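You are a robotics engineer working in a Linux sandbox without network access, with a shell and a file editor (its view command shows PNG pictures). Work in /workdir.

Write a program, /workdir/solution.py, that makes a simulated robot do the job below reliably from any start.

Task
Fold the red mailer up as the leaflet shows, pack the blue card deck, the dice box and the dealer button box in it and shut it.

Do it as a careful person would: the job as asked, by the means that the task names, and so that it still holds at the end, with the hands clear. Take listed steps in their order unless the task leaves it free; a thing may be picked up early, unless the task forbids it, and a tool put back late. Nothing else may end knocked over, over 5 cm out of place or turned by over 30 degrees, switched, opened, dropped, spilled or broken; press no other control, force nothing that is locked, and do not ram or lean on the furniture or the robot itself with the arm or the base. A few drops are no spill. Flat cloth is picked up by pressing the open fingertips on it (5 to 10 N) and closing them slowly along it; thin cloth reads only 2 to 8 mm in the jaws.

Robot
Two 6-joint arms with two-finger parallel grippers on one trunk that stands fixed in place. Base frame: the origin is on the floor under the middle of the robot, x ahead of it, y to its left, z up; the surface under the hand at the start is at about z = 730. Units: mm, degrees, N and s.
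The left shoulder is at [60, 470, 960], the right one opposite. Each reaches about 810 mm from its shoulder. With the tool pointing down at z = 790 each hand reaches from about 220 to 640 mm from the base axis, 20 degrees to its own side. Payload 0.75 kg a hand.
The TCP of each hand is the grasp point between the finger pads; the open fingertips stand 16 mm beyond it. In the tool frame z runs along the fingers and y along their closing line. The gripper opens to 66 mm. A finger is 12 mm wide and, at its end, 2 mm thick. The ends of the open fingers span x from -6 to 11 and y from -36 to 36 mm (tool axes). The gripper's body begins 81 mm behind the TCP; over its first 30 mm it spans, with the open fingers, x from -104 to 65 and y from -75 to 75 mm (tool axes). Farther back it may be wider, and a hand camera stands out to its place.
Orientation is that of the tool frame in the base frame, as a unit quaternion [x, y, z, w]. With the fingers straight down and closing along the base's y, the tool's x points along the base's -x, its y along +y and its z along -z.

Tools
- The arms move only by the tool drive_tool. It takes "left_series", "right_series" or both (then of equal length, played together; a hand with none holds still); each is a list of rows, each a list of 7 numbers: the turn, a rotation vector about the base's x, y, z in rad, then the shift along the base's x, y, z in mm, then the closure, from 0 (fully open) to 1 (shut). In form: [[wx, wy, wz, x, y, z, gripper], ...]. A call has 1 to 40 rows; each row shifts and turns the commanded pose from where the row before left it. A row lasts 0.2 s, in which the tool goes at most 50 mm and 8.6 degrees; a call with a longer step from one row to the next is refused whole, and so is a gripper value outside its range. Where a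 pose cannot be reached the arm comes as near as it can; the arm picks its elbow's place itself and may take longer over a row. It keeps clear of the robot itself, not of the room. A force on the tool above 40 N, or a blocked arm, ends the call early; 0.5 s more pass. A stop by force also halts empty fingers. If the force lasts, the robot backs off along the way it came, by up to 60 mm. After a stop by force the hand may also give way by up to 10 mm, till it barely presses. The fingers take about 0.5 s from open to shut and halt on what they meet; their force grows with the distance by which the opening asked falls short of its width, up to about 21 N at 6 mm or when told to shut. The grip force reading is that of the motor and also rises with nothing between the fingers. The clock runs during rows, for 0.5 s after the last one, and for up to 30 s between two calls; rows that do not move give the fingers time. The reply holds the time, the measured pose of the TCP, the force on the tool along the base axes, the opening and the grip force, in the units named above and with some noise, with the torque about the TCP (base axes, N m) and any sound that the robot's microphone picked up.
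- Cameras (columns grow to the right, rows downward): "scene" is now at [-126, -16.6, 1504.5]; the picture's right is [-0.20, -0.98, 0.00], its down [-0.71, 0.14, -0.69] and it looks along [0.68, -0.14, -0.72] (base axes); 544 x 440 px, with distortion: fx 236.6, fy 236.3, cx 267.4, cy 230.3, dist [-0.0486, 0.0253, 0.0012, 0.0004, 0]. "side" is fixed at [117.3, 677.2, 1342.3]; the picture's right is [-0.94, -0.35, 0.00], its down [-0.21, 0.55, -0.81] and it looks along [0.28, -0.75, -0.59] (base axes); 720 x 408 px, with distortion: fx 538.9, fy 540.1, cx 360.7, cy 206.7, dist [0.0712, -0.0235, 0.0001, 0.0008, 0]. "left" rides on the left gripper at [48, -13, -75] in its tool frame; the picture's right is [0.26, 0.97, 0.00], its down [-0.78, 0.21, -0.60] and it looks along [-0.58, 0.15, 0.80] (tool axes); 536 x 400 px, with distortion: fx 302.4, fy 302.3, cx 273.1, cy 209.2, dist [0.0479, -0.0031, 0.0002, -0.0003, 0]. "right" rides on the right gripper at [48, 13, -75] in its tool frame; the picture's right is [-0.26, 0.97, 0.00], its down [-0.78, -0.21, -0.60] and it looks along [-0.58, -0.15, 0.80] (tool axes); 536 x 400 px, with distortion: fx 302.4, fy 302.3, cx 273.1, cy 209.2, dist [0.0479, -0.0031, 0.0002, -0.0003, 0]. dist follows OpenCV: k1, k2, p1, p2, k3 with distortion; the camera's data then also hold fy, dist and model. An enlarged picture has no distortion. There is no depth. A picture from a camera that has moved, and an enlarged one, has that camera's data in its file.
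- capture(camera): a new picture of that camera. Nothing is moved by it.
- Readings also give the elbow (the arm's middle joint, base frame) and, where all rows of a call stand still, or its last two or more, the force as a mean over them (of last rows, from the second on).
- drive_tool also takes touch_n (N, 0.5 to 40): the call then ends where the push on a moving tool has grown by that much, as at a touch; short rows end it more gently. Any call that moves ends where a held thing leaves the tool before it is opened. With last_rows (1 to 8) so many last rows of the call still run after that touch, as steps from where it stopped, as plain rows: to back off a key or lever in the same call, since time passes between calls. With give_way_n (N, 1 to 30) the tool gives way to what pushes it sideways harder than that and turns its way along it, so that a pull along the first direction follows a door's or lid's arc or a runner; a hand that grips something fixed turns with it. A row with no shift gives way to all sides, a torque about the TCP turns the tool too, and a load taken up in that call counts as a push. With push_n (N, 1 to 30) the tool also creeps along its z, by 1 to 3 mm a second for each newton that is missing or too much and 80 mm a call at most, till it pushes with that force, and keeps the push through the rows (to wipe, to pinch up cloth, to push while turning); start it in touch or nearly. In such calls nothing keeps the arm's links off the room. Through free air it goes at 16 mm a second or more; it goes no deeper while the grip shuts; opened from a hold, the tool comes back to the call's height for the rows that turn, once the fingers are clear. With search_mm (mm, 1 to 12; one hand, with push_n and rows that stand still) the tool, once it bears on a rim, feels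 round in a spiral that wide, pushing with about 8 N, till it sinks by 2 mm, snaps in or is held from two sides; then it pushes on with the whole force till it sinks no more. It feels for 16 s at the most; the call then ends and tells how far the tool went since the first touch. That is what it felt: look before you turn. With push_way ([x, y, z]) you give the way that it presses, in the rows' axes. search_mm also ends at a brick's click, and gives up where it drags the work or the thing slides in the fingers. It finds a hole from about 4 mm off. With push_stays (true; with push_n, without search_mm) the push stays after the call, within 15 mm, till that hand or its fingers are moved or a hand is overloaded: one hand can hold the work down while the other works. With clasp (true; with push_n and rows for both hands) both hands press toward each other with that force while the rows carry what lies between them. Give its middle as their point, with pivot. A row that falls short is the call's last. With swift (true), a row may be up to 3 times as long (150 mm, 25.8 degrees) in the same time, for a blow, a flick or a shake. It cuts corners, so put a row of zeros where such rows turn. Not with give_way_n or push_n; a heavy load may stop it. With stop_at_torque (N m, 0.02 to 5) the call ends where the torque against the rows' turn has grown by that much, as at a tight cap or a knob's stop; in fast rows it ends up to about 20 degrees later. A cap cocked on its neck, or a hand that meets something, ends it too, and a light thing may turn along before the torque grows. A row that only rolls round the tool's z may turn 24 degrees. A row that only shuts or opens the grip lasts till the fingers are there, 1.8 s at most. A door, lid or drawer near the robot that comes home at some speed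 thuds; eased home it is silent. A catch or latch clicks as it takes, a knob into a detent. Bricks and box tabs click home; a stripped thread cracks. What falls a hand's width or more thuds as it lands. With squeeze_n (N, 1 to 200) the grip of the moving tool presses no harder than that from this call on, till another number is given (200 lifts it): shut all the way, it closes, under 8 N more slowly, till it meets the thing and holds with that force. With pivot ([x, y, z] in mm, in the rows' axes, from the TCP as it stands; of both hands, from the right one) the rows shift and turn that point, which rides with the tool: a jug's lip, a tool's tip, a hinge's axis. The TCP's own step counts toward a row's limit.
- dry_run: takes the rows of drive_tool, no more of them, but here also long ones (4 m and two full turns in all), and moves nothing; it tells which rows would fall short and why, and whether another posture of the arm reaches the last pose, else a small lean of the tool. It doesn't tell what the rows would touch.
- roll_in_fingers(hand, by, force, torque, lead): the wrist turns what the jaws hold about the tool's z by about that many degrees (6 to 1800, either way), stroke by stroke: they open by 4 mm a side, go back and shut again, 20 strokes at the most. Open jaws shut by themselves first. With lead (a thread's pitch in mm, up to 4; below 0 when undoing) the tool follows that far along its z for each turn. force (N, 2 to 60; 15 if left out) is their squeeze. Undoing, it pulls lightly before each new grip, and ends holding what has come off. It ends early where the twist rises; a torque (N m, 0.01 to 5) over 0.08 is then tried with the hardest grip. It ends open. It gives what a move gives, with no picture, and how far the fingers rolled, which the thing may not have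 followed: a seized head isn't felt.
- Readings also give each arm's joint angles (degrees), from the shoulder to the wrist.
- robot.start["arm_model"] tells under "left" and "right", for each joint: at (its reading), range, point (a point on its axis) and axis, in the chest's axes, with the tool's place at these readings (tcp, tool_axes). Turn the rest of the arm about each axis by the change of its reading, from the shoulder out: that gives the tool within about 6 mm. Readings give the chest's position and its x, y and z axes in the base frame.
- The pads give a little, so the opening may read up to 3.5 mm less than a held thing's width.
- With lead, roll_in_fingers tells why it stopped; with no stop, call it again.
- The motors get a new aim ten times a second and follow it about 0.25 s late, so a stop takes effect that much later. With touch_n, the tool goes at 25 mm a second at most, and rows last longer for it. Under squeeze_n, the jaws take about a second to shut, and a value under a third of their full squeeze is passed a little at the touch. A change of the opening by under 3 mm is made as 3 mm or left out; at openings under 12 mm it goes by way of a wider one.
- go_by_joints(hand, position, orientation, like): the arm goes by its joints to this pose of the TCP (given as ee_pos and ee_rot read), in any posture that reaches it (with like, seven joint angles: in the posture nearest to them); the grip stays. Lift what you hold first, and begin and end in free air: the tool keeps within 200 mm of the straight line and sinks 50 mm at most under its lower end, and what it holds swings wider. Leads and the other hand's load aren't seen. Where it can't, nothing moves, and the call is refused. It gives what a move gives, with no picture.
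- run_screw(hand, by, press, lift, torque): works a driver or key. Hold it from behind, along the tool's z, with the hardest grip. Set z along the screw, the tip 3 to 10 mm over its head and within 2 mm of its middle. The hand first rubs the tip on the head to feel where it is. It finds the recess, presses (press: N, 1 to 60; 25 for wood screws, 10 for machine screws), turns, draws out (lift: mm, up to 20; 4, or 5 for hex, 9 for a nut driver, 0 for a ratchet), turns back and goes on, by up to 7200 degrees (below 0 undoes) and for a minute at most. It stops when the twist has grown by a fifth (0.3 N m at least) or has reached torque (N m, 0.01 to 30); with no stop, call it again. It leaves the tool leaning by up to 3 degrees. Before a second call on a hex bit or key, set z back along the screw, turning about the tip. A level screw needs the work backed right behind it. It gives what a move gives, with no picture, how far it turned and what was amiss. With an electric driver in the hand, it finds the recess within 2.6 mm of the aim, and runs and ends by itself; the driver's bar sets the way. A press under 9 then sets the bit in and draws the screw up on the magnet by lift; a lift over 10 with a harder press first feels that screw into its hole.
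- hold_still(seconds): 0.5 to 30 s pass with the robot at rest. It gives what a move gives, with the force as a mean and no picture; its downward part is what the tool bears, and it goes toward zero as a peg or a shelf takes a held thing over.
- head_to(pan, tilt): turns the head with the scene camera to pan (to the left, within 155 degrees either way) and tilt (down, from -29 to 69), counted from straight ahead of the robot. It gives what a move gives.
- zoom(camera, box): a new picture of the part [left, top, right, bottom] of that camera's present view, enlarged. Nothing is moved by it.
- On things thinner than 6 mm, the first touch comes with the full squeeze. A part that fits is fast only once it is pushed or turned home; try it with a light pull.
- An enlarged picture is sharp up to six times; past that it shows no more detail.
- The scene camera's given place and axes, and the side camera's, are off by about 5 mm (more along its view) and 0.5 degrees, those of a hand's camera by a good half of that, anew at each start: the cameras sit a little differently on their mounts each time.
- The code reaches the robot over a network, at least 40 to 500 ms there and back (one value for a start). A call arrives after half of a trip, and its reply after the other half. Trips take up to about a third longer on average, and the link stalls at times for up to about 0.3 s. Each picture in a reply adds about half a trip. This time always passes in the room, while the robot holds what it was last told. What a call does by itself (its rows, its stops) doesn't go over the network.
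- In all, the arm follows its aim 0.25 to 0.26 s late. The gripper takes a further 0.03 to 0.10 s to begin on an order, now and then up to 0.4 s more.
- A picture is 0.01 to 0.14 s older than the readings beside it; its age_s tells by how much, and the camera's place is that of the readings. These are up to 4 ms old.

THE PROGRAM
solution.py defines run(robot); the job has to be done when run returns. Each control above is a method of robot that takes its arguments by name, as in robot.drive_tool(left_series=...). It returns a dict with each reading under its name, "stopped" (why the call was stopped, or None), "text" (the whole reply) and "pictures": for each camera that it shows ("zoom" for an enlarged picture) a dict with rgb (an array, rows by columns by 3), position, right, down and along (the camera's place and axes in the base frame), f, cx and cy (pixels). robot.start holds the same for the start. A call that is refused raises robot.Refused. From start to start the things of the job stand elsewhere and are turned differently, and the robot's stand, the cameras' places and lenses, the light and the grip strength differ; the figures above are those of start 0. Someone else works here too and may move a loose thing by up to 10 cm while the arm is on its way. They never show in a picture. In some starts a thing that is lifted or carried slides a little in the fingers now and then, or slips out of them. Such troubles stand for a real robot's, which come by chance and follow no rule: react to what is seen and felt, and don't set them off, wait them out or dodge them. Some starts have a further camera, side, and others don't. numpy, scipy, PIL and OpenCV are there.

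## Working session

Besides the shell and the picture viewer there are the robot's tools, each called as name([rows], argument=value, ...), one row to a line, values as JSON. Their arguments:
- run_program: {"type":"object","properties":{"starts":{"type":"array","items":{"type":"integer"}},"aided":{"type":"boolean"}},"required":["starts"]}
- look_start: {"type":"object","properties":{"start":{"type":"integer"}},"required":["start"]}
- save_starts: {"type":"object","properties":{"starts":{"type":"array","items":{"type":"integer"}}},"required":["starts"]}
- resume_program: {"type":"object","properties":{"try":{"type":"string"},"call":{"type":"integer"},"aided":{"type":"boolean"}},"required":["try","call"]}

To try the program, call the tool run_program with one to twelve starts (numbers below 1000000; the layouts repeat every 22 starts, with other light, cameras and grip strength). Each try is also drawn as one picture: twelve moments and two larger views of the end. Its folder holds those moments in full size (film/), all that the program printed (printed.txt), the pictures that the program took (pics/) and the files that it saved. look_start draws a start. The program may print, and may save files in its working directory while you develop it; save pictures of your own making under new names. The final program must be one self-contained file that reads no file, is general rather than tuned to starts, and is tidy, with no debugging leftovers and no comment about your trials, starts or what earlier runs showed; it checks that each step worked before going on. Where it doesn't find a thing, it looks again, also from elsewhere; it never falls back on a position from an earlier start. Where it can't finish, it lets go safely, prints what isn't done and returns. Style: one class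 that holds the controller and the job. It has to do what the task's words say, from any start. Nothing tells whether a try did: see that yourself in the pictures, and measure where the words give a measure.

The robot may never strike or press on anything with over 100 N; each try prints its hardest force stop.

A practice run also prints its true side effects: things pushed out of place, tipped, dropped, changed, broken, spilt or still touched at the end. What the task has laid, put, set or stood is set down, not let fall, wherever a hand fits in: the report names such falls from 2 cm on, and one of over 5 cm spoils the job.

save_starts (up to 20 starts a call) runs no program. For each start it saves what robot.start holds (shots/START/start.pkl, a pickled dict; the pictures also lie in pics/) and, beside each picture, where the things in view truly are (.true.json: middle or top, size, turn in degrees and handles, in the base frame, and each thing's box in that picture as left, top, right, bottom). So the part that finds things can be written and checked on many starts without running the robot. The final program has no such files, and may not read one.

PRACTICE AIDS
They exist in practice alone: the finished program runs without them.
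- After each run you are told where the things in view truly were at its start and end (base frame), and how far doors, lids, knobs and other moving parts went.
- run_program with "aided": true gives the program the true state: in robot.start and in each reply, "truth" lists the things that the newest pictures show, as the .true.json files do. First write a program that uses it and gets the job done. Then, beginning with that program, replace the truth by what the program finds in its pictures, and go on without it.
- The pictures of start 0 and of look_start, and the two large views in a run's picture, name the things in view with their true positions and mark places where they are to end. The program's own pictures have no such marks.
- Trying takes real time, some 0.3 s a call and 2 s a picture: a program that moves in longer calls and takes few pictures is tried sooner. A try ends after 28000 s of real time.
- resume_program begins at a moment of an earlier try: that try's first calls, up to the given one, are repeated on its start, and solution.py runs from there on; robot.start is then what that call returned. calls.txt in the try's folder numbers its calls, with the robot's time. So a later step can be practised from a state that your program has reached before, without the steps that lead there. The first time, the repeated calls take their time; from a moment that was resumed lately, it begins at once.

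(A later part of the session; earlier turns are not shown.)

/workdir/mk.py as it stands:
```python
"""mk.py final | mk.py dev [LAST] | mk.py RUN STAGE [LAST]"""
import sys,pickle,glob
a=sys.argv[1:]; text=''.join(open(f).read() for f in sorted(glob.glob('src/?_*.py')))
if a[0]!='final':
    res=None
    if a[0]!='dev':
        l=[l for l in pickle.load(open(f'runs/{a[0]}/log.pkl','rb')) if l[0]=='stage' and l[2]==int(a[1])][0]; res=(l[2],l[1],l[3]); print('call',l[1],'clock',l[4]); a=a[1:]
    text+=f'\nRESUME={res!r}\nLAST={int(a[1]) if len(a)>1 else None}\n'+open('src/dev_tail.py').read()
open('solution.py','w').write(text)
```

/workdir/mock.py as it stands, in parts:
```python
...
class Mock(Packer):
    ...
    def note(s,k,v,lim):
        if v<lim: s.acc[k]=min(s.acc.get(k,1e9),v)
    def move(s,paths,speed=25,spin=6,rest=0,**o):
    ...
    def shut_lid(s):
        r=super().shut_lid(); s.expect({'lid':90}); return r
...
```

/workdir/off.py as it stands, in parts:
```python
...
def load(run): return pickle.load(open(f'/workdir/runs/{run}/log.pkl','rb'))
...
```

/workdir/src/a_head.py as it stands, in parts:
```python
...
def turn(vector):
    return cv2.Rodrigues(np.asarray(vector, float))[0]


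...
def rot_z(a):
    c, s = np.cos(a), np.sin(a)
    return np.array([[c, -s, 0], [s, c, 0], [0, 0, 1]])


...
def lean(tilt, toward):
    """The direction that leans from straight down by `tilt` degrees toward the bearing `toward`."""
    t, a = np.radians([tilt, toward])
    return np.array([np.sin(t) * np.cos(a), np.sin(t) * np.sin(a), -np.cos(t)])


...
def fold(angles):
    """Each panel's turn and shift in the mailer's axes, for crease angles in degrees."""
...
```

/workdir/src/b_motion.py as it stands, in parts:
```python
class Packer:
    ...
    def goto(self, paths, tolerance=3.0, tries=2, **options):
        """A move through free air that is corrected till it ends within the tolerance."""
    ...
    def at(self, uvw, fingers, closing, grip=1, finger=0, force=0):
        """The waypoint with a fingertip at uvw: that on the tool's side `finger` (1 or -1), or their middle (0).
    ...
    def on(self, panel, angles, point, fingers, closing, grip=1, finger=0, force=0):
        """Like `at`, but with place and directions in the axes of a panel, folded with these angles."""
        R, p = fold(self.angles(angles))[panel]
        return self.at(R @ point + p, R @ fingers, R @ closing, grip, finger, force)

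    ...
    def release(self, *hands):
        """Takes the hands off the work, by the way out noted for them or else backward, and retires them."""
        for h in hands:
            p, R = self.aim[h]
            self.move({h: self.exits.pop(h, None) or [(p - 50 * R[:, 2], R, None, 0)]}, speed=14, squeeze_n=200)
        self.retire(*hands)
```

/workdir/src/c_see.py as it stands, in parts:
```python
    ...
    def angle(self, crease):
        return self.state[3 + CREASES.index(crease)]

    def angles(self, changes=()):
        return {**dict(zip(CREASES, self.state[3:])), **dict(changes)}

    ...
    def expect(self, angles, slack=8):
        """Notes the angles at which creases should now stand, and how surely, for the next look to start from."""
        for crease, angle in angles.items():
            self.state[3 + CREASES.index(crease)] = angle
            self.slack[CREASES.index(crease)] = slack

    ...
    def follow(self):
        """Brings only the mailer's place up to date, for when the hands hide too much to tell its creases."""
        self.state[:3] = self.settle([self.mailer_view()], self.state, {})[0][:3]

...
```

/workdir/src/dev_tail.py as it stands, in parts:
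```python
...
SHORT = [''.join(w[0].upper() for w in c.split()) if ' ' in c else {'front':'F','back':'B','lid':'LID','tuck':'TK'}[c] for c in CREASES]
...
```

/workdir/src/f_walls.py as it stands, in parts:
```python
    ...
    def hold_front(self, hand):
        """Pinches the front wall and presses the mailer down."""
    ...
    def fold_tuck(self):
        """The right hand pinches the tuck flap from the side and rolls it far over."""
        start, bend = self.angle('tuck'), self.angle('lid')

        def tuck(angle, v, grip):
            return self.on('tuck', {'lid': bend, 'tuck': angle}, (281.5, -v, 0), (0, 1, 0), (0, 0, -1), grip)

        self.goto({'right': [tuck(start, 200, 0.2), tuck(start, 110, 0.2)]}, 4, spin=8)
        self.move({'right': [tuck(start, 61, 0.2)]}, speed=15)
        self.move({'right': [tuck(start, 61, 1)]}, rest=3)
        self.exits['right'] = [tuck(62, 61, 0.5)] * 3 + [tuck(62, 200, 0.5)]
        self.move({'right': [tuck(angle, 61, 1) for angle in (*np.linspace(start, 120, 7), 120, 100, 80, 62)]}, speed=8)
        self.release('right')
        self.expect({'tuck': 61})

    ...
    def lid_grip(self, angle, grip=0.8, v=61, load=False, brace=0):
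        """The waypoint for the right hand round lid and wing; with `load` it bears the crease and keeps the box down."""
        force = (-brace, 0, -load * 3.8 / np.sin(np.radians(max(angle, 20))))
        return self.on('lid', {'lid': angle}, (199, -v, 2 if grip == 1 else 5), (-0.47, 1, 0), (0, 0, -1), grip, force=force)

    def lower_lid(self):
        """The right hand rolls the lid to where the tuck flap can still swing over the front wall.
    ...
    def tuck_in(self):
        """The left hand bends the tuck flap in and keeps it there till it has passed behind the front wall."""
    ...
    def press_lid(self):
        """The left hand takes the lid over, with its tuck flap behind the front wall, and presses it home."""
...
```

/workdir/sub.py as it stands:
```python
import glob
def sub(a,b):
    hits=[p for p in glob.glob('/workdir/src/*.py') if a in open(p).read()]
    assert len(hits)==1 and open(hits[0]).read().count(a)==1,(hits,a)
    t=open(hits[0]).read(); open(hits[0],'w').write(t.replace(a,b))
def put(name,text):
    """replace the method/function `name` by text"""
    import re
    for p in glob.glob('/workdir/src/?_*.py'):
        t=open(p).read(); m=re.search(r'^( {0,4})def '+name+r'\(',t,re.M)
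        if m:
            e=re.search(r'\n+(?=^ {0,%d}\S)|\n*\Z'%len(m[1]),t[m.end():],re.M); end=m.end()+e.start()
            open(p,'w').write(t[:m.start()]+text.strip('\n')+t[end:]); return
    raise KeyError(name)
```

```bash
cd /workdir && cat lg.py | head -40; python lg.py 065_start24 416 470 LID,TK,RW,LW,B,F
```

```text
"""lg.py RUN FIRST LAST [creases]"""
from off import *
a,b=int(sys.argv[2]),int(sys.argv[3]); want=sys.argv[4].split(',') if len(sys.argv)>4 else None
I=lambda v:','.join(f'{x:.0f}' for x in v); last=None; box=None
for l in load(sys.argv[1]):
    if l[0]!='move': continue
    x=l[5]; last=x.copy() if last is None else last
    if a<=l[1]<=b:
        o=f'{l[1]} {l[2]}'
        if np.isfinite(x[0]) and (box is None or np.abs(x[:3]-box).max()>1.5): o+=f' box {I(x[:3])}'; box=x[:3]
        o+=' '+' '.join(f'{n}={v:.0f}' for n,v,w in zip(SHORT,x[3:],last[3:]) if np.isfinite(v) and ((n in want) if want else not abs(v-w)<2))
        for h,(tip,miss,F,w,q,moved) in l[7].items():
            if moved: o+=f' | {h[0]} {I(tip)} m {I(miss)} F {I(F@rot_z(np.radians(l[6][2])))} w{w:.0f}'
        if len(l)>8 and len(sys.argv)>5: o+=''.join(f' [{n[:4]} {I(p)} y{y:.0f} t{t}]' for n,(p,y,t) in l[8].items() if n.startswith(sys.argv[5]))
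        print(o)
    last=np.where(np.isfinite(x),x,last)
417 look_at_lid box 373,2,3 F=90 B=89 LID=-5 TK=58 LW=93 RW=92 | r 56,-252,204 m 1,-2,-1 F 1,-1,4 w66
420 retire LW=93 RW=92 | r -91,-398,184 m 1,-1,0 F 7,0,0 w66
421 hold_front F=90 LID=-5 TK=58 LW=93 RW=92 | l -60,3,105 m -1,3,-0 F -6,10,1 w30
423 hold_front F=90 B=89 | l -56,-3,43 m 3,-3,1 F 1,-1,2 w30
424 hold_front box 376,2,3 F=90 B=89 | l -57,-3,41 m 2,-3,0 F 1,-1,23 w2
425 lower_lid F=90 B=89 RW=92 | r 62,-131,141 m -1,-1,-0 F -9,-4,2 w66
426 lower_lid F=90 LID=-7 TK=58 RW=128 | r 63,-62,143 m 1,-1,1 F -10,-6,4 w66
427 lower_lid F=90 LID=-5 TK=58 RW=162 | r 64,-61,143 m 2,0,1 F -7,-4,3 w13
428 release B=90 LID=-5 TK=58 RW=162 | l -67,197,114 m 3,-3,-1 F 6,-7,-3 w30
429 retire F=90 B=90 LID=-5 TK=58 LW=93 RW=162 | l -54,400,183 m 3,-3,-1 F -1,-1,-6 w30
430 lower_lid box 375,5,2 F=90 B=91 LID=49 TK=57 LW=93 RW=163 | r 1,-59,112 m -3,2,-3 F 2,3,4 w12
432 tuck_in F=90 B=91 LID=50 TK=57 LW=93 RW=163 | l -61,-44,163 m 4,-0,-0 F -3,12,1 w0
433 tuck_in F=90 B=91 LID=50 TK=57 LW=93 RW=163 | l -67,-45,163 m -2,-1,-0 F 2,-8,-1 w0
434 tuck_in box 395,0,-6 F=90 B=91 LID=54 TK=105 LW=93 RW=164 | l -32,-45,115 m -1,-1,3 F -9,11,4 w0 | r 8,-66,106 m 3,-5,-8 F 2,-1,4 w12
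436 tuck_in box 409,-6,-14 F=90 B=91 LID=58 TK=103 LW=93 RW=160 | l -43,-45,82 m -1,-1,2 F -5,2,4 w0 | r 2,-71,104 m 17,-7,8 F 9,2,10 w13
437 tuck_in box 404,-6,-15 F=89 B=91 LID=68 TK=58 LW=93 RW=162 | l -75,-44,149 m -1,-0,-1 F 1,2,-6 w0 | r -10,-69,92 m 5,-4,-4 F 3,-0,5 w12
438 press_lid F=89 B=91 LID=68 TK=58 LW=93 RW=162 | l -6,3,134 m 4,3,2 F -10,12,-1 w0
439 press_lid F=89 LID=68 TK=58 LW=93 RW=162 | l -18,1,110 m 2,1,0 F 2,-1,3 w0
440 release F=89 LID=69 TK=58 LW=93 RW=99 | r -13,-174,95 m 2,-1,-0 F 4,2,-8 w19
441 retire F=89 LID=69 TK=58 LW=93 RW=99 | r -98,-402,184 m 1,-0,-0 F 7,-2,1 w19
442 press_lid F=91 LID=87 TK=36 LW=93 RW=99 | l -27,2,72 m 2,2,-1 F -1,2,17 w0
443 release F=91 LID=55 TK=45 LW=93 RW=99 | l -27,2,130 m 2,2,-3 F 1,1,-6 w0
444 retire LW=93 RW=99 | l -73,395,183 m 0,-0,-1 F 8,-1,0 w0
445 look_at_lid F=91 B=91 LID=52 TK=45 LW=93 RW=99 | r 57,-251,204 m 2,-1,-1 F 2,-0,4 w66
448 retire LW=93 RW=99 | r -1,-405,185 m 3,1,1 F 6,3,1 w66
449 lower_lid F=91 B=91 LID=52 TK=45 LW=93 RW=99 | r -1,-132,106 m 0,-2,-2 F -3,-4,6 w43
450 lower_lid box 411,12,-16 F=91 B=91 LID=51 TK=45 LW=93 RW=114 | r 1,-61,108 m 2,0,1 F -2,-7,3 w43
451 lower_lid F=91 B=91 LID=52 TK=45 LW=93 RW=135 | r 1,-60,108 m 1,1,0 F -3,-6,3 w13
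452 lower_lid box 414,14,-16 F=91 B=91 LID=48 TK=45 LW=93 RW=126 | r 5,-62,110 m 0,-1,-5 F 2,-0,4 w13
454 tuck_in F=91 B=91 LID=49 TK=45 LW=93 RW=124 | l -59,-43,175 m -1,1,-1 F -7,8,0 w0
455 tuck_in box 453,38,-11 F=91 B=91 LID=59 TK=65 LW=93 RW=102 | l -23,-37,115 m 8,7,3 F -9,7,3 w0 | r -1,-61,107 m -5,0,-8 F -1,-4,4 w13
457 tuck_in box 457,37,-9 F=91 B=91 LID=60 TK=65 LW=92 RW=101 | l -53,-35,114 m 0,0,0 F -9,6,2 w0 | r -40,-60,104 m 0,0,0 F 2,2,3 w13
458 tuck_in box 459,37,-9 F=91 B=91 LID=64 TK=65 LW=92 RW=101 | l -53,-34,106 m 0,0,0 F 1,-2,3 w0 | r -41,-61,101 m 0,0,0 F 2,2,3 w13
459 press_lid box 496,53,-4 F=91 B=90 LID=56 TK=61 LW=92 RW=101 | l -14,3,124 m -4,2,-9 F -17,11,-0 w0
460 press_lid F=91 B=90 LID=68 TK=61 LW=92 RW=101 | l -26,1,94 m -5,1,-16 F 17,-11,-2 w0
461 release F=91 B=90 LID=68 TK=61 LW=92 RW=101 | r -43,-61,97 m 0,0,0 F 2,3,4 w19
462 retire F=91 B=90 LID=68 TK=61 LW=92 RW=101 | r -52,-427,177 m -2,-3,-7 F 7,1,1 w19
463 press_lid box 498,53,-4 F=91 LID=76 TK=72 LW=92 RW=101 | l -45,4,41 m -14,3,-32 F 2,-3,3 w0
464 release box 506,52,-1 F=91 LID=50 TK=58 LW=92 RW=101 | l -36,0,120 m -7,0,-14 F -0,0,-5 w0
465 retire F=91 LID=50 TK=58 LW=92 | l -246,351,174 m -5,1,-10 F 7,-2,-0 w0
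466 look_at_lid LID=50 TK=58 LW=92 RW=101 | r 53,-255,196 m -2,-5,-9 F 4,-0,1 w66
470 retire F=91 LID=50 TK=58 LW=92 | r -201,-457,178 m -3,-3,-6 F 7,1,0 w66
```

```bash
cd /workdir && python lg.py 064_start24 416 470 LID,TK,RW,LW,B,F; cat src/dev_tail.py
```

```text
417 look_at_lid box 373,2,3 F=90 B=89 LID=-5 TK=58 LW=93 RW=92 | r 57,-252,202 m 2,-2,-3 F 4,-1,1 w66
420 retire LW=93 RW=92 | r -91,-398,185 m 1,-1,1 F 9,0,1 w66
421 hold_front F=90 LID=-5 TK=58 LW=93 RW=92 | l -60,3,104 m -1,3,-1 F -6,8,1 w30
423 hold_front F=90 B=89 | l -56,-4,44 m 3,-4,2 F 0,-2,3 w30
424 hold_front box 376,3,3 F=90 B=89 | l -57,-5,43 m 2,-5,2 F 2,-5,20 w2
425 lower_lid F=90 B=89 RW=92 | r 61,-131,141 m -1,-1,-1 F -9,-3,3 w66
426 lower_lid F=90 LID=-7 TK=58 RW=128 | r 64,-62,141 m 2,-1,-0 F -10,-4,3 w66
427 lower_lid F=90 LID=-5 TK=58 RW=162 | r 65,-61,142 m 3,-0,0 F -5,-4,1 w13
428 release B=90 LID=-5 TK=58 RW=162 | l -67,197,114 m 3,-3,-1 F 5,-7,-2 w30
429 retire F=90 B=90 LID=-5 TK=58 LW=93 RW=162 | l -54,400,184 m 3,-2,-0 F -1,-1,-6 w30
430 lower_lid box 374,4,2 F=90 B=91 LID=47 TK=57 LW=93 RW=163 | r 4,-60,112 m -1,1,-3 F 0,0,6 w12
432 tuck_in F=90 B=91 LID=48 TK=57 LW=93 RW=163 | l -61,-44,165 m 4,-0,1 F -3,11,1 w0
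433 tuck_in F=90 B=91 LID=48 TK=57 LW=93 RW=163 | l -66,-46,165 m -1,-2,1 F 0,0,2 w0
434 tuck_in box 394,-1,-7 F=90 B=91 LID=52 TK=111 LW=93 RW=163 | l -32,-43,111 m -1,1,-1 F -10,11,4 w0 | r 8,-66,107 m 3,-4,-8 F 4,0,4 w12
435 tuck_in box 398,-4,-10 F=90 B=91 LID=66 TK=112 LW=93 RW=161 | l -37,-41,80 m 6,3,1 F -2,-0,3 w0 | r 1,-66,92 m 8,-5,-3 F 8,1,4 w12
436 tuck_in F=90 B=91 LID=66 TK=105 LW=93 RW=162 | l -76,-44,146 m -1,0,-4 F -1,1,-6 w0 | r -1,-66,92 m 6,-5,-4 F 4,2,5 w12
437 shut_lid F=90 B=91 LID=67 TK=105 LW=93 RW=162 | l -15,3,135 m 2,3,-0 F -6,9,-0 w0
438 shut_lid F=90 B=91 LID=67 TK=105 LW=93 RW=162 | l -27,1,112 m 0,1,-1 F 2,-2,5 w0
439 shut_lid F=89 LID=67 TK=104 LW=93 RW=99 | r -3,-171,96 m 4,-1,0 F 5,2,-8 w19
440 retire F=89 LID=67 TK=104 LW=93 RW=99 | r -89,-397,184 m 2,0,-0 F 6,0,0 w19
441 shut_lid F=89 LID=88 TK=92 LW=93 RW=99 | l -43,10,52 m -5,9,-22 F 1,-1,3 w0
442 release F=89 LID=88 TK=92 LW=93 RW=99 | l -39,2,129 m -2,2,-5 F -1,0,-5 w0
443 retire LW=93 RW=99 | l -65,401,181 m -1,0,-3 F 7,-3,0 w0
444 look_at_lid F=89 B=91 LID=88 TK=92 RW=99 | r 58,-251,204 m 3,-1,-1 F 2,-1,2 w66
447 retire LW=93 RW=99 | r -22,-403,186 m 3,2,2 F 6,2,1 w66


# ======== development only
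import pickle, time, sys, traceback
np.set_printoptions(precision=1, suppress=True, linewidth=220)
SHORT = [''.join(w[0].upper() for w in c.split()) if ' ' in c else {'front':'F','back':'B','lid':'LID','tuck':'TK'}[c] for c in CREASES]
def truth_state(T):
    x = np.full(19, np.nan)
    for t in T or []:
        if t['name'] == 'red mailer': x[:3] = *t['centre'][:2], wrap(t['yaw'] + 90)
        elif 'now' in t and t['name'].startswith('red mailer'):
            n = t['name'][11:].replace('tuck flap', 'tuck').replace(' lid wing', ' wing').replace(' wall top', ' top').replace(' wall', '')
            x[3 + CREASES.index(n)] = t['now']
    return x
class Spy:
    def __init__(s, robot, job):
        s.r, s.job, s.start, s.Refused, s.calls, s.truth, s.pics = robot, job, robot.start, robot.Refused, 0, robot.start.get('truth'), 0
    def call(s, name, **k):
        s.calls += 1
        try: r = getattr(s.r, name)(**k)
        except s.Refused as e:
            s.job.say('  !! refused', name, str(e)[:200]); raise
        s.truth = r.get('truth', s.truth)
        if name == 'drive_tool':
            extra = [l for l in r['text'].split('\n') if l.strip() and not l.startswith(('clock', 'left_', 'right_', 'chest', 'head pan', 'stops so far')) and 'joints allow' not in l]
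            if extra: s.job.say('  !!', s.calls, sys._getframe(4).f_code.co_name, sys._getframe(4).f_lineno, str(extra)[:260])
        return r
    def drive_tool(s, **k): return s.call('drive_tool', **k)
    def capture(s, **k): return s.call('capture', **k)
    def zoom(s, **k): return s.call('zoom', **k)
    def head_to(s, **k): return s.call('head_to', **k)
    def hold_still(s, **k): return s.call('hold_still', **k)
class Dev(Packer):
    def __init__(s, robot):
        s.log, s.t0 = [], time.time()
        super().__init__(Spy(robot, s))
    def say(s, *a): print(*a, file=open('say.txt', 'a'))
    def snapshot(s, full=False): return pickle.dumps({k: v for k, v in s.__dict__.items() if k not in ('robot', 'now', 'log', 't0') and (full or k != 'leaflet')})
    def view(s, camera, picture):
        s.log.append(('view', s.robot.calls, camera, dict(picture, rgb=cv2.imencode('.png', picture['rgb'][..., ::-1])[1]), s.snapshot(), {k: v for k, v in s.now.items() if k not in ('pictures', 'truth', 'arm_model')}, s.robot.truth))
        return super().view(camera, picture)
    def move(s, paths, *a, **k):
        try: return super().move(paths, *a, **k)
        finally: s.note(paths)
    def note(s, paths):
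        x = truth_state(s.robot.truth)
        f = sys._getframe(2); f = [g for g in (f, f.f_back, f.f_back.f_back) if g.f_code.co_name not in ('goto', 'hover')][0]
        s.log.append(('move', s.robot.calls, f.f_code.co_name, f.f_lineno, s.now['clock'], x, s.state.copy(), {h: (s.tip(h), s.miss(h) @ rot_z(np.radians(s.state[2])), np.array(s.now[h + '_wrist_force']), s.width(h), np.degrees(s.joints(h)), h in paths) for h in SIDE}, {t['name']: (s.local(np.array(t['centre'])), t['yaw'], t['tilt']) for t in s.robot.truth or [] if t['name'] in THINGS}))
    def show(s, tag):
        x = truth_state(s.robot.truth); d = s.state - x
        s.say(f'{s.robot.calls:4d} t{s.now["clock"]:.0f} {tag}', s.state[:3], 'err', d[:3], ' '.join(f'{n}={a:.0f}' + (f'({e:+.0f})' if abs(e) > 2.5 else '') for n, a, e in zip(SHORT, s.state[3:], d[3:]) if abs(a) > 1 or abs(e) > 2.5))
    def settle(s, *a):
        r = super().settle(*a); s.shares = getattr(s, 'shares', []) + [round(float(r[1]), 2)]; return r
    def look(s, *a, **k):
        s.shares = []
        try: return super().look(*a, **k)
        finally: s.show(f'look {sys._getframe(1).f_code.co_name} {s.shares}')
    def sighting(s, v):
        r = super().sighting(v)
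        if not r: s.say('no sighting', v['camera'], s.robot.calls)
        return r
    def solve_errors(s, sightings):
        r = super().solve_errors(sightings)
        for c, e in s.errors.items(): s.say(c, *((np.degrees(e[:12]), e[12:18], np.degrees(e[18:])) if c in SIDE else (e[:3], np.degrees(e[3:]))))
        s.say('blank', r, s.state[:3], 'true', truth_state(s.robot.truth)[:3])
        return r
    def find_thing(s, name):
        r = super().find_thing(name); t = [t for t in s.robot.truth or [] if t['name'] == name]
        s.say(s.robot.calls, 'found', name, r, t and (t[0]['centre'], t[0]['yaw'], t[0]['tilt'])); return r
    def seen_in_box(s, name):
        r = super().seen_in_box(name); t = [t for t in s.robot.truth or [] if t['name'] == name]
        s.say(s.robot.calls, 'in box', name, r, t and (s.local(np.array(t[0]['centre'])), t[0]['yaw'], t[0]['tilt'])); return r
    def lay_in(s, name, hand, ahead):
        s.say(s.robot.calls, 'ahead', round(float(ahead), 1)); return super().lay_in(name, hand, ahead)
    def work(s):
        plan = s.plan(); first = 0
        if RESUME:
            first, s.robot.calls, blob = RESUME; s.__dict__.update(pickle.loads(blob))
        try:
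            for k, (name, step) in list(enumerate(plan))[first:LAST]:
                s.log.append(('stage', s.robot.calls, k, s.snapshot(True), s.now['clock'])); s.say(f'== {k} {name} call {s.robot.calls} real {time.time() - s.t0:.0f}')
                s.persist(step)
            s.log.append(('stage', s.robot.calls, k + 1, s.snapshot(True), s.now['clock'])); s.say(f'== END call {s.robot.calls} real {time.time() - s.t0:.0f}')
        except Exception:
            s.say('FAILED', traceback.format_exc()[-500:]); print('FAILED', k, traceback.format_exc().split('\n')[-2])
        pickle.dump(s.log, open('log.pkl', 'wb'))
def run(robot):
    Dev(robot).work()
```

```bash
cd /workdir && python - <<'E'
from off import *
import glob
for run in sorted(glob.glob('runs/059*')+glob.glob('runs/063*')+glob.glob('runs/064*')):
    r=run[5:]
    try: L=[l for l in load(r) if l[0]=='move']
    except Exception as e: print(r,e); continue
    idx=[i for i,l in enumerate(L) if l[2]=='tuck_in']
    if not idx: idx=[i for i,l in enumerate(L) if l[2]=='shut_lid']
    k=lambda n:3+SHORT.index(n)
    x0=L[idx[0]][5]; o=r+' '
    seq=idx[-3:] if L[idx[0]][2]=='tuck_in' else idx
    for i in seq:
        x=L[i][5]; d=(x[:3]-x0[:3])
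        o+=f'| {d[0]:.0f},{d[1]:.0f},{d[2]:.0f} L{x[k("LID")]:.0f} T{x[k("TK")]:.0f} W{x[k("RW")]:.0f} '
    print(o)
E
sed -n '/def lid_grip/,$p' old/src_059/f_walls.py; grep -n "wing\|tuck\|'lid'" src/a_head.py
```

```text
059_start0 | 7,-3,-3 L48 T120 W172 | 16,-7,-6 L64 T114 W172 | 15,-7,-6 L64 T105 W172 
059_start12 | 6,-2,-1 L46 T123 W172 | 18,-5,-4 L63 T114 W172 | 17,-5,-4 L63 T106 W172 
059_start14 | 8,-4,-1 L48 T116 W172 | 18,-4,-4 L65 T110 W172 | 18,-4,-4 L65 T105 W172 
059_start15 | 8,-3,-2 L47 T119 W172 | 14,-3,-4 L63 T118 W172 | 14,-3,-4 L63 T106 W172 
059_start2 | 7,-4,-2 L48 T116 W172 | 17,-7,-4 L65 T114 W172 | 16,-7,-4 L65 T105 W172 
059_start3 | 9,-4,-3 L48 T117 W172 | 17,-6,-5 L64 T112 W172 | 17,-7,-5 L64 T105 W172 
059_start7 | 6,-3,-1 L48 T117 W172 | 20,-6,-4 L64 T106 W172 | 19,-6,-4 L65 T105 W172 
059_start9 | 7,-4,-2 L47 T114 W172 | 17,-8,-3 L64 T110 W172 | 17,-8,-3 L64 T105 W172 
063_start1 | 2,0,0 L47 T129 W159 | 6,-2,-3 L63 T134 W159 | 6,-2,-3 L65 T106 W159 
063_start16 | 17,-5,-5 L51 T110 W163 | 19,-6,-6 L67 T111 W162 | 18,-6,-7 L68 T104 W163 
063_start17 | 1,1,0 L46 T126 W160 | 5,0,-2 L62 T131 W159 | 5,0,-2 L63 T106 W159 
063_start18 | 4,0,-1 L48 T122 W163 | 8,-3,-3 L63 T130 W162 | 8,-3,-3 L65 T106 W162 
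063_start19 | 3,0,-1 L47 T128 W157 | 6,-1,-3 L63 T132 W156 | 6,-1,-3 L64 T106 W156 
063_start4 | 3,-1,-1 L46 T128 W158 | 7,-2,-4 L63 T129 W157 | 7,-3,-4 L65 T106 W157 
063_start5 | 2,-1,-1 L47 T124 W157 | 4,0,-2 L62 T128 W156 | 4,-1,-3 L62 T106 W157 
063_start6 | 11,-2,-5 L50 T120 W156 | 12,-2,-5 L64 T127 W155 | 10,-2,-6 L64 T106 W156 
064_start22 | 3,0,0 L49 T117 W162 | 10,-4,-4 L65 T122 W160 | 10,-4,-5 L65 T105 W161 
064_start24 | 20,-5,-9 L52 T111 W163 | 24,-8,-12 L66 T112 W161 | 23,-8,-12 L66 T105 W162 
064_start25 | 13,-3,-6 L48 T118 W159 | 15,-4,-7 L64 T122 W158 | 14,-4,-7 L65 T105 W159 
064_start26 | 0,0,-1 L47 T129 W159 | 3,0,-2 L62 T132 W158 | 2,-1,-2 L63 T106 W159 
064_start30 | 4,-2,-2 L51 T117 W160 | 8,-3,-4 L64 T123 W158 | 8,-3,-4 L65 T105 W159 
064_start32 | 3,0,-1 L47 T124 W161 | 6,0,-3 L63 T128 W160 | 5,0,-3 L65 T106 W161 
064_start33 | 18,-3,-8 L50 T110 W158 | 23,-8,-12 L65 T115 W157 | 22,-8,-12 L66 T105 W157 
064_start34 | 2,0,-1 L47 T120 W160 | 6,-2,-3 L63 T127 W159 | 6,-2,-3 L64 T106 W160 
064_start35 | 7,-2,-2 L50 T116 W163 | 11,-4,-3 L64 T123 W162 | 11,-4,-4 L64 T106 W162 
064_start40 | 15,-4,-7 L50 T112 W158 | 19,-6,-9 L65 T116 W157 | 19,-6,-9 L67 T105 W157 
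    def lid_grip(self, angle, grip=1, v=58, off=2, load=False):
        """The waypoint for the right hand round lid and wing; with `load` it bears the crease and keeps the box down."""
        force = load * 3.8 / np.sin(np.radians(max(angle, 20)))
        return self.on('lid', {'lid': angle}, (199, -v, off), (-0.47, 1, 0), (0, 0, -1), grip, force=force)

    def lower_lid(self):
        """The right hand pinches the lid and rolls it to where the tuck flap can still swing over the front wall."""
        start = self.angle('lid')
        wide = 0 if start < 35 else 0.35
        if start < 5:
            self.hold_front('left')
        self.goto({'right': [self.lid_grip(start, wide, v) for v in (240, 130)]}, spin=8)
        self.move({'right': [self.lid_grip(start, wide)]}, speed=8)
        self.exits['right'] = [self.lid_grip(start, wide)] * 3 + [self.lid_grip(start, wide, 200)]
        self.move({'right': [self.lid_grip(start)] * 5 + [self.lid_grip(start + 2, load=True)]})
        if start < 5:
            self.release('left')
        self.exits['right'] = [self.lid_grip(48, 0.6)] * 3 + [self.lid_grip(48, 0.6, 200)]
        self.move({'right': [self.lid_grip(angle, load=True) for angle in np.linspace(start + 2, 48, 6)]}, speed=7, spin=4, rest=1)
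        self.expect({'right wing': 172, 'lid': np.degrees(np.arccos((self.tip('right')[2] - 68) / 72))}, 1)

    def tuck_in(self):
        """The left hand bends the tuck flap in and keeps it there till it has passed behind the front wall."""
        def tuck(lid, angle, out=38, off=0, force=0):
            R, p = fold(self.angles({'lid': lid, 'tuck': angle}))['tuck']
            return self.at(R @ (241.5 + out, -32, -2.5 - off) + p, lean(42, 0), (0, 1, 0), force=R[:, 2] * force)

        lid, start = self.angle('lid'), self.angle('tuck')
        self.goto({'left': [self.at((-135, 30, 145), lean(35, 0), (0, 1, 0)), tuck(lid, start, off=22)]}, 2.5)
        self.move({'left': [tuck(lid, angle, force=angle / 20) for angle in np.linspace(start, 124, 6)]}, speed=6, rest=1)
        keys = ((lid + 5, 124), (60, 123), (66, 120))
        self.move({'right': [self.lid_grip(angle, load=True) for angle, _ in keys],
                   'left': [tuck(*key, force=6) for key in keys]}, speed=3, rest=1)
        self.exits['right'] = [self.lid_grip(66)] + [self.lid_grip(66, 0.75, off=3)] * 3 + [self.lid_grip(66, 0.75, 170, 0)]
        self.move({'left': [tuck(66, 112, 30, 25), tuck(66, 112, -30, 30)]}, speed=10)

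    def shut_lid(self):
        """Rolls the lid down, tucks its flap in and presses it shut."""
        def top(angle, off=0, force=0):
            return self.at(self.spot('lid', (225, 0, -2.5 - off), {'lid': angle}), lean(8, -60), (0, 1, 0), force=force)

        self.look_at_lid()
        self.retire('right')
        if self.angle('lid') > 86:
            return True
        if not self.is_at(SQUARE) and self.angle('lid') < 5:
            self.carry_box(SQUARE)
            return False
        self.lower_lid()
        self.look({'tuck': (30, 100)})
        self.tuck_in()
        self.move({'left': [top(66, 25)]}, speed=10)
        self.move({'left': [top(66, 0, 2)]}, speed=5)
        self.expect({'lid': 80, 'tuck': 80, 'left wing': 93, 'right wing': 95})
        self.move({'right': self.exits.pop('right')}, speed=45)
        self.retire('right')
        self.exits['left'] = [top(90), top(90, 60)]
        self.move({'left': [top(angle, 0, force) for angle, force in ((74, 4), (81, 5), (87, 5), (90, 8), (90, 15))]},
                  speed=4, rest=2)
        self.release('left')
        return False
128:        'lid': ('back', (127, 0), (0, -1), both([(127, 87), (241.5, 87)])),
129:        'tuck': ('lid', (241.5, 0), (0, -1), both([(241.5, 82), (283, 82.2), (292.7, 79.3), (300, 72), (303, 62.5)]))}
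131:    wing = [(128.5, 87), (131.6, 98), (137.4, 110), (146.5, 122), (161.4, 135), (178, 145.8), (213.3, 145.8), (234.6, 87)]
136:                ('wing', 'lid', 87, wing),
311:    swing = np.einsum('nki,ni->nk', np.cross(axis[1:], at[:, None] - hinge[1:]), pull) * CARRIED[EDGE_OF[pieces]]
312:    by_state = np.c_[pull[:, :2], np.radians(np.c_[np.cross(at - shifts[0], pull)[:, 2], swing])]
```

```bash
cd /workdir && python - <<'E'
from off import *
import glob
I=lambda v:','.join(f'{x:.0f}' for x in v)
for run in sorted(glob.glob('runs/063*')+glob.glob('runs/064*')+glob.glob('runs/065*')):
    r=run[5:]
    L=[l for l in load(r) if l[0]=='move']
    idx=[i for i,l in enumerate(L) if l[2]=='tuck_in']
    k=lambda n:3+SHORT.index(n)
    i=[i for i in idx if L[i][7]['right'][5]][0]
    o=r[4:]+' '
    for j in (i-1,i):
        x=L[j][5]; st=L[j][6]
        if j==i-1: x0=x; o+=f'err {I(st[:3]-x[:3])} Lest {st[k("LID")]:.0f} '
        R=rot_z(np.radians(st[2])); Rt=rot_z(np.radians(x[2]))
        def loc(t): return (R@t+[*st[:2],0]-[*x[:2],0])@Rt
        tr,mr,Fr,w,_,_=L[j][7]['right']; tl,ml,Fl,_,_,_=L[j][7]['left']
        a=loc(tr); rad=np.hypot(a[0]-59,a[2]-68)
        o+=f'| {I(x[:3]-x0[:3])} L{x[k("LID")]:.0f} T{x[k("TK")]:.0f} W{x[k("RW")]:.0f} r{rad:.0f} v{a[1]:.0f} m{I(mr)} w{w:.1f} '
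        if j==i:
            b=loc(tl); L_=np.radians(x[k('LID')]); c=np.array([59-114.4*np.sin(L_),68+114.4*np.cos(L_)])
            o+=f' left out {np.hypot(b[0]-c[0],b[2]-c[1]):.0f} m{I(ml)}'
    print(o)
E
```

```text
start1 err -2,1,0 Lest 47 | 0,0,0 L47 T57 W159 r72 v-64 m-0,-2,-4 w12.9 | 2,0,0 L47 T129 W159 r69 v-63 m2,-4,-6 w12.9  left out 36 m-1,-2,-1
start16 err -17,1,5 Lest 47 | 0,0,0 L51 T110 W163 r74 v-67 m4,-6,-6 w12.1 | 0,0,0 L51 T110 W163 r74 v-67 m4,-6,-6 w12.1  left out 32 m-1,-1,-1
start17 err 2,-0,-0 Lest 47 | 0,0,0 L46 T58 W159 r70 v-66 m0,-1,-3 w12.5 | 1,1,0 L46 T126 W160 r66 v-66 m3,-3,-5 w12.5  left out 37 m-2,-2,0
start18 err 0,-1,0 Lest 47 | 0,0,0 L47 T58 W162 r72 v-64 m-2,-0,-4 w11.8 | 4,0,-1 L48 T122 W163 r69 v-64 m1,-1,-6 w12.0  left out 34 m-4,-2,0
start19 err 6,-2,-1 Lest 47 | 0,0,0 L46 T58 W157 r67 v-66 m0,-1,-3 w13.9 | 3,0,-1 L47 T128 W157 r65 v-65 m2,-2,-6 w13.9  left out 35 m-1,0,-1
start4 err 11,-2,1 Lest 47 | 0,0,0 L47 T59 W158 r63 v-62 m-3,1,-3 w14.0 | 3,-1,-1 L46 T128 W158 r64 v-63 m-1,-2,-3 w14.0  left out 35 m-1,0,-0
start5 err -5,2,-0 Lest 47 | 0,0,0 L46 T57 W157 r76 v-63 m-2,-1,-3 w13.9 | 2,0,-1 L47 T124 W157 r74 v-63 m-1,-3,-5 w14.1  left out 39 m-3,-0,-2
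start6 err -1,4,1 Lest 47 | 0,0,0 L47 T57 W157 r70 v-60 m-1,-1,-5 w14.3 | 11,-2,-5 L50 T120 W156 r71 v-60 m1,-5,-8 w15.0  left out 32 m-2,-2,-0
start22 err 2,-1,-0 Lest 47 | 0,0,0 L49 T57 W163 r69 v-64 m-2,1,-6 w11.8 | 3,0,0 L49 T117 W162 r67 v-64 m2,-1,-8 w12.7  left out 31 m-5,-2,2
start24 err 3,-2,-0 Lest 47 | 0,0,0 L48 T57 W163 r69 v-64 m-1,1,-4 w12.0 | 20,-5,-9 L52 T111 W163 r71 v-63 m3,-4,-8 w12.0  left out 29 m-1,1,-1
start25 err 5,-4,-0 Lest 47 | 0,0,0 L46 T57 W160 r68 v-67 m-2,-1,-3 w12.5 | 13,-3,-6 L48 T118 W159 r69 v-67 m2,-5,-5 w12.6  left out 34 m-0,-0,-1
start26 err 10,-2,0 Lest 47 | 0,0,0 L46 T57 W159 r63 v-64 m-2,0,-3 w13.0 | 0,0,-1 L47 T129 W159 r62 v-63 m-1,-1,-4 w13.3  left out 34 m-1,-2,0
start30 err -2,5,0 Lest 47 | 0,0,0 L47 T57 W159 r72 v-57 m-1,0,-5 w14.0 | 4,-2,-2 L51 T117 W160 r70 v-58 m-0,-4,-9 w14.3  left out 29 m-5,-2,2
start32 err -3,-3,0 Lest 47 | 0,0,0 L47 T124 W161 r69 v-67 m2,-2,-6 w12.1 | 0,0,0 L47 T124 W161 r69 v-67 m2,-2,-6 w12.1  left out 36 m-1,-1,-1
start33 err -0,-5,-1 Lest 47 | 0,0,0 L48 T56 W159 r73 v-66 m-2,1,-5 w13.9 | 18,-3,-8 L50 T110 W158 r72 v-67 m4,-4,-7 w13.9  left out 29 m-1,-1,4
start34 err 2,-2,-1 Lest 47 | 0,0,0 L48 T58 W160 r72 v-65 m-2,1,-4 w12.2 | 2,0,-1 L47 T120 W160 r67 v-64 m2,-1,-6 w12.2  left out 34 m-5,-3,2
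start35 err -4,1,0 Lest 47 | 0,0,0 L47 T57 W162 r74 v-61 m-1,0,-5 w12.3 | 7,-2,-2 L50 T116 W163 r73 v-60 m2,-1,-8 w12.3  left out 33 m-5,-3,2
start40 err 1,-1,0 Lest 47 | 0,0,0 L47 T56 W159 r70 v-63 m-3,0,-5 w14.1 | 15,-4,-7 L50 T112 W158 r71 v-64 m2,-4,-8 w14.1  left out 31 m-2,-1,1
start24 err 2,-1,-0 Lest 47 | 0,0,0 L50 T57 W163 r71 v-63 m-3,2,-5 w12.0 | 20,-4,-8 L54 T105 W164 r71 v-63 m3,-5,-8 w12.0  left out 23 m-1,-1,3
```

```bash
cd /workdir && python - <<'E'
from sub import *
put('lid_grip','''    def lid_grip(self, angle, grip=None, v=61, load=False, brace=0):
        """The waypoint for the right hand round lid and wing; with `load` it bears the crease and keeps the box down.

        At first it holds them loosely, since a wing that is pressed flat for long stays bent too far."""
        grip = (1 if self.attempt else 0.8) if grip is None else grip
        force = (-brace, 0, -load * 3.8 / np.sin(np.radians(max(angle, 20))))
        return self.on('lid', {'lid': angle}, (199, -v, 2 if grip == 1 else 5), (-0.47, 1, 0), (0, 0, -1), grip, force=force)

    def back_left_wall(self):
        """The left hand stands against the left wall, so that a push from the right does not slide the mailer."""
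        def wall(v, w):
            return self.at((5, v, w), lean(40, -90), (-1, 0, 0), 0)

        self.goto({'left': [wall(170, 110), wall(112, 52)]})
        self.move({'left': [wall(103, 52)]}, speed=5)
''')
put('lower_lid','''    def lower_lid(self):
        """The right hand rolls the lid to where the tuck flap can still swing over the front wall."""
        start = self.angle('lid')
        wide = 0 if start < 35 else 0.35
        if start < 5:
            self.hold_front('left')
        else:
            self.back_left_wall()
        self.goto({'right': [self.lid_grip(start, wide, v) for v in (240, 130)]}, spin=8)
        self.move({'right': [self.lid_grip(start, wide)]}, speed=8)
        self.exits['right'] = [self.lid_grip(start, wide)] * 3 + [self.lid_grip(start, wide, 200)]
        self.move({'right': [self.lid_grip(start)] * 3})
        self.release('left')
        self.exits['right'] = [self.lid_grip(48, 0.6)] * 3 + [self.lid_grip(48, 0.6, 200)]
        roll = [self.lid_grip(angle, 1, load=True) for angle in (*np.linspace(start, 48, 9), 48)]
        self.move({'right': [self.lid_grip(start, 1), *roll, self.lid_grip(48, load=True)]}, spin=8, rest=1)
        self.expect({'right wing': 160, 'lid': 47}, 3)
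        self.follow()
''')
put('tuck_in','''    def tuck_in(self):
        """The left hand bends the tuck flap in and keeps it there till it has passed behind the front wall.

        It pushes in line with the right hand's hold, or the mailer would turn."""
        def tuck(lid, angle, out=46, off=0, force=0):
            R, p = fold(self.angles({'lid': lid, 'tuck': angle}))['tuck']
            return self.at(R @ (241.5 + out, -59, -2.5 - off) + p, lean(44, -30), (0, 1, 0), force=R[:, 2] * force)

        start, keys = self.angle('tuck'), ((52, 121, 45), (60, 120, 43), (66, 118, 41))
        self.goto({'left': [self.at((-135, 30, 145), lean(35, 0), (0, 1, 0)), tuck(48, start, off=22)]}, 2.5)
        self.move({'right': [self.lid_grip(48, load=True, brace=brace) for brace in [0] * 7 + [1, 1, 1, 2, 2]],
                   'left': [tuck(48, angle, force=angle / 24) for angle in np.linspace(start, 121, 6)]},
                  speed=6, rest=1)
        self.move({'right': [self.lid_grip(angle, load=True, brace=3) for angle, *_ in keys],
                   'left': [tuck(*key, force=5) for key in keys]}, speed=3, rest=1)
        self.exits['right'] = [self.lid_grip(66, 0.72)] * 2 + [self.lid_grip(66, 0.72, 170)]
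        self.move({'right': [self.lid_grip(66, load=True)], 'left': [tuck(66, 112, 30, 25), tuck(66, 112, -30, 30)]},
                  speed=10)
        self.expect({'lid': 66, 'tuck': 105})
        self.follow()
        self.expect({'right wing': 97})
''')
sub("(*np.linspace(start, 120, 7), 120, 100, 80, 62)","(*np.linspace(start, 120, 7), *[120] * 12, 100, 80, 66)")
sub("[tuck(62, 61, 0.5)] * 3 + [tuck(62, 200, 0.5)]","[tuck(66, 61, 0.5)] * 3 + [tuck(66, 200, 0.5)]")
sub("self.expect({'tuck': 61})","self.expect({'tuck': 64})")
E
cat mock.py; python mk.py 064_start24 15; grep -n "def lean" -A6 src/a_head.py
```

```text
"""Offline run of the plan with an ideal robot: reports joint margins and clearances. mock.py START [FIRST LAST [x y heading]]"""
import sys,pickle,glob,json,numpy as np,cv2
from scipy.spatial import cKDTree
exec(compile(''.join(open(f).read() for f in sorted(glob.glob('/workdir/src/?_*.py'))),'solution.py','exec'))
np.set_printoptions(precision=0,suppress=True,linewidth=200)
def loft(secs,step=5):
    out=[]
    for a,b in zip(secs[:-1],secs[1:]):
        a,b=np.array(a,float),np.array(b,float)
        for t in np.linspace(0,1,int(abs(b[0]-a[0])/step)+2):
            z,x0,x1,y0,y1=a+(b-a)*t; xs=np.linspace(x0,x1,int((x1-x0)/step)+2); ys=np.linspace(y0,y1,int((y1-y0)/step)+2)
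            out+=[(x,y,z) for x in xs for y in ys if t in(0,1) or x in(x0,x1) or y in(y0,y1)]
    return np.array(out)
FING=loft([(16,-5,7,0,2),(-42,-27,27,0,24),(-78,-22,22,0,24)],4)
PARTS={'rail':loft([(-78,-26,26,-75,75),(-97,-26,26,-75,75)],6),'d405':loft([(-88,-104,-62,-21,21),(-125,-100,-55,-21,21)],6),'wrist':loft([(-97,-55,22,-25,25),(-150,-30,22,-25,25),(-225,-25,25,-30,30)],8)}
CAM=loft([(-72,44,65,4,26),(-95,44,65,4,26)],6); PARTS['cam']=CAM
def cloud(g,h):
    o=33*(1-g); return dict(PARTS,cam=CAM*[1,-SIDE[h],1],fP=FING+[0,o,0],fM=FING*[1,-1,1]-[0,o,0])
MAPS={}
for n,(_,_,_,o) in PANELS.items():
    m=np.ones((700,700),'u1'); cv2.fillPoly(m,[np.round(np.array(o)[:,::-1]+350).astype('i4')],0); MAPS[n]=cv2.distanceTransform(m,cv2.DIST_L2,5)
LIM=np.array([[-175,175],[-104,70],[2,178],[-175,175],[-105,126],[-175,175]])
class Rob:
    class Refused(Exception): pass
    def head_to(s,**k): pass
class Mock(Packer):
    def __init__(s,start):
        r=Rob(); r.start=pickle.load(open(f'/workdir/shots/{start}/start.pkl','rb')); super().__init__(r); s.now=dict(r.start,text='',stopped=None)
        T={t['name']:t for f in glob.glob(f'/workdir/shots/{start}/pics/*.true.json') for t in json.load(open(f))['things']}
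        s.state[:3]=*T['red mailer']['centre'][:2],wrap(T['red mailer']['yaw']+90)
        s.things={n:np.array([*T[n]['centre'][:2],T[n]['yaw']+90*('deck' in n)]) for n in THINGS}; s.q={h:s.joints(h) for h in SIDE}; s.held=None; s.quiet=False; s.rowsum=0
    def note(s,k,v,lim):
        if v<lim: s.acc[k]=min(s.acc.get(k,1e9),v)
    def move(s,paths,speed=25,spin=6,rest=0,**o):
        steps={h:s.steps(h,p,speed,spin) for h,p in paths.items()}; s.acc={}; n=max(map(len,steps.values())); s.rowsum+=n+rest+4
        turns,shifts=placed_panels(s.state)
        for i in range(n):
            for h,st in steps.items():
                p,R,g,f=st[min(i,len(st)-1)]; s.aim[h]=p,R; s.grip[h]=g; s.press[h]=f
                q=inverse(h,p,R); d=np.degrees(q); s.note(h[0]+':jump',-np.abs(np.degrees(q-s.q[h])).max(),-25); s.q[h]=s.wish[h]=q
                s.note(h[0]+':q5',abs(d[4]),20); s.note(h[0]+':bend',d[2]-11.3,30)
                for j in range(6): s.note(f'{h[0]}:lim{j+1}',min(d[j]-LIM[j,0],LIM[j,1]-d[j]),6)
                s.now[h+'_joint angles']=list(np.insert(d,2,0)); s.now[h+'_gripper_width']=max(3,66*(1-g))
            W={h:{k:P@s.aim[h][1].T+s.aim[h][0] for k,P in cloud(s.grip[h],h).items()} for h in SIDE}
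            if np.linalg.norm(s.aim['left'][0]-s.aim['right'][0])<330:
                s.note('hands',cKDTree(np.vstack(list(W['left'].values()))[::2]).query(np.vstack(list(W['right'].values()))[::3],distance_upper_bound=50)[0].min(),18)
            for h in steps:
                for k,P in W[h].items():
                    if k!='cam': s.note(f'{h[0]}:{k}-plate',np.hypot(np.maximum(P[:,0]-180,0),np.maximum(P[:,2]-835,0)).min(),10)
                    s.note(f'{h[0]}:{k}-leaflet',(625+(P[:,2]-730)*.25-P[:,0]+np.maximum(np.abs(P[:,1]+50)-300,0)).min(),10)
                    s.note(f'{h[0]}:{k}-table',P[:,2].min()-730,8 if k in PARTS else -4)
                    if P[:,2].min()<1000:
                        for name,R,p in zip(PANELS,turns,shifts):
                            if k not in PARTS and (not FINGERS or abs(R[2,2]-1)<1e-3 and p[2]<733): continue
                            X=(P-p)@R; ij=np.clip(np.round(X[:,:2]+350).astype(int),0,699)
                            s.note(f'{h[0]}:{k}-{name}',np.hypot(MAPS[name][ij[:,0],ij[:,1]],X[:,2]).min()-1.5,6)
        f=sys._getframe(1); f=[g for g in (f,f.f_back,f.f_back.f_back) if g.f_code.co_name not in ("goto","hover")][0]
        if s.acc and not s.quiet: print(f'  {f.f_code.co_name}:{f.f_lineno}',' '.join(h[0]+str(np.degrees(s.q[h]).round().astype(int).tolist()).replace(' ','') for h in steps),' '.join(f'{k}={v:.0f}' for k,v in s.acc.items()))
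        if s.held and s.grip[s.held[0]]>.9: p,R=s.aim[s.held[0]]; s.things[s.held[1]]=np.r_[(p+R[:,2]*16)[:2],np.degrees(np.arctan2(R[1,1],R[0,1]))-90]
        else: s.held=None
        return True
    def learn(s,h): pass
    def look(s,*a,**k): pass
    def capture(s,c): return dict(place=0,axes=0,f=0,centre=0,clear=np.ones((2,2)))
    def mailer_view(s,*a): return {}
    def find_blank(s): return 0
    def note_leaflet(s): pass
    def sighting(s,v): s.n=getattr(s,'n',-1)+1; return [{'camera':(['scene']+['left']*7+['right']*7)[s.n]}]
    def solve_errors(s,a): return True
    def find_thing(s,n): return s.things[n]
    def seen_in_box(s,n): return np.zeros(3) if np.abs(s.local([*s.things[n][:2],730])[:2]).max()<60 else None
    def latch_side(s,h): super().latch_side(h); s.clicks=2
    def shut_lid(s):
        r=super().shut_lid(); s.expect({'lid':90}); return r
    def holds(s,h,n): s.held=h,n; return True
def fit_mailer(v,state,*a): return state,0,0,100,1
def match_thing(v,name,m,*a): return np.r_[m[:2]-[AHEAD*(m[2]>800),0],job.things[name][2]]
import os; AHEAD=float(os.environ.get('AHEAD',0))
FINGERS='-f' in sys.argv
if __name__=='__main__':
    a=[float(x) for x in sys.argv[1:] if x!='-f']; job=Mock(int(a[0])); first,last=(int(a[1]),int(a[2])) if len(a)>1 else (0,99)
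    for k,(name,step) in list(enumerate(job.plan()))[:last]:
        job.quiet=k<first
        if k==first and len(a)>3: job.state[:3]=a[3:6]
        if not job.quiet: print('==',k,name,job.state[:3],'t',job.rowsum//5)
        job.persist(step)
    print('== end',job.state[:3],'t',job.rowsum//5)
call 416 clock 1037.8
64:def lean(tilt, toward):
65-    """The direction that leans from straight down by `tilt` degrees toward the bearing `toward`."""
66-    t, a = np.radians([tilt, toward])
67-    return np.array([np.sin(t) * np.cos(a), np.sin(t) * np.sin(a), -np.cos(t)])
68-
69-
70-def wrap(angle, period=360):
```

```bash
cd /workdir && sed -i 's/    def look(s,\*a,\*\*k): pass/    def look(s,*a,**k): pass\n    def follow(s): pass/' mock.py && python mock.py 2 15 16 2>&1 | cut -c1-220
```

```text
== 15 shutting the lid [358.   0.   0.] t 890
  tuck_in:1576 r[46,39,129,158,69,-64] l[75,40,89,-64,33,118] hands=14 l:rail-tuck=-0
  tuck_in:1579 r[46,39,129,158,69,-64] l[79,31,90,-54,40,108] l:rail-tuck=5
Traceback (most recent call last):
  File "/workdir/mock.py", line 87, in <module>
    job.persist(step)
    ~~~~~~~~~~~^^^^^^
  File "solution.py", line 1648, in persist
    raise RuntimeError('no attempt worked')
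RuntimeError: no attempt worked
```

```bash
cd /workdir && python - <<'E'
s=open('mock.py').read()
s=s.replace("""    def shut_lid(s):
        r=super().shut_lid(); s.expect({'lid':90}); return r""","""    def press_lid(s):
        super().press_lid(); s.expect({'lid':90})""")
s=s.replace("s.note('hands',cKDTree(np.vstack(list(W['left'].values()))[::2]).query(np.vstack(list(W['right'].values()))[::3],distance_upper_bound=50)[0].min(),18)",
"""s.note('hands',cKDTree(np.vstack(list(W['left'].values()))[::2]).query(np.vstack(list(W['right'].values()))[::3],distance_upper_bound=50)[0].min(),18)
                if '-h' in sys.argv:
                    for a in W['left']:
                        for b in W['right']: s.note(f'{a}~{b}',cKDTree(W['left'][a]).query(W['right'][b],distance_upper_bound=50)[0].min(),30)""")
s=s.replace("if x!='-f']","if x not in ('-f','-h')]")
open('mock.py','w').write(s)
E
python mock.py 2 15 16 -h 2>&1 | cut -c1-260
```

```text
== 15 shutting the lid [358.   0.   0.] t 890
  tuck_in:1573 r[43,31,128,147,55,-39] l[74,37,89,-59,34,111] fM~fM=18 fP~fM=20
  tuck_in:1576 r[46,39,129,158,69,-64] l[75,40,89,-64,33,118] hands=14 fP~fM=14 fM~fM=13 fM~fP=25 l:rail-tuck=-0 fP~fP=28 rail~cam=30
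  tuck_in:1579 r[46,39,129,158,69,-64] l[79,31,90,-54,40,108] fP~fM=21 fM~fM=20 l:rail-tuck=5
== end [358.   0.   0.] t 1003
```

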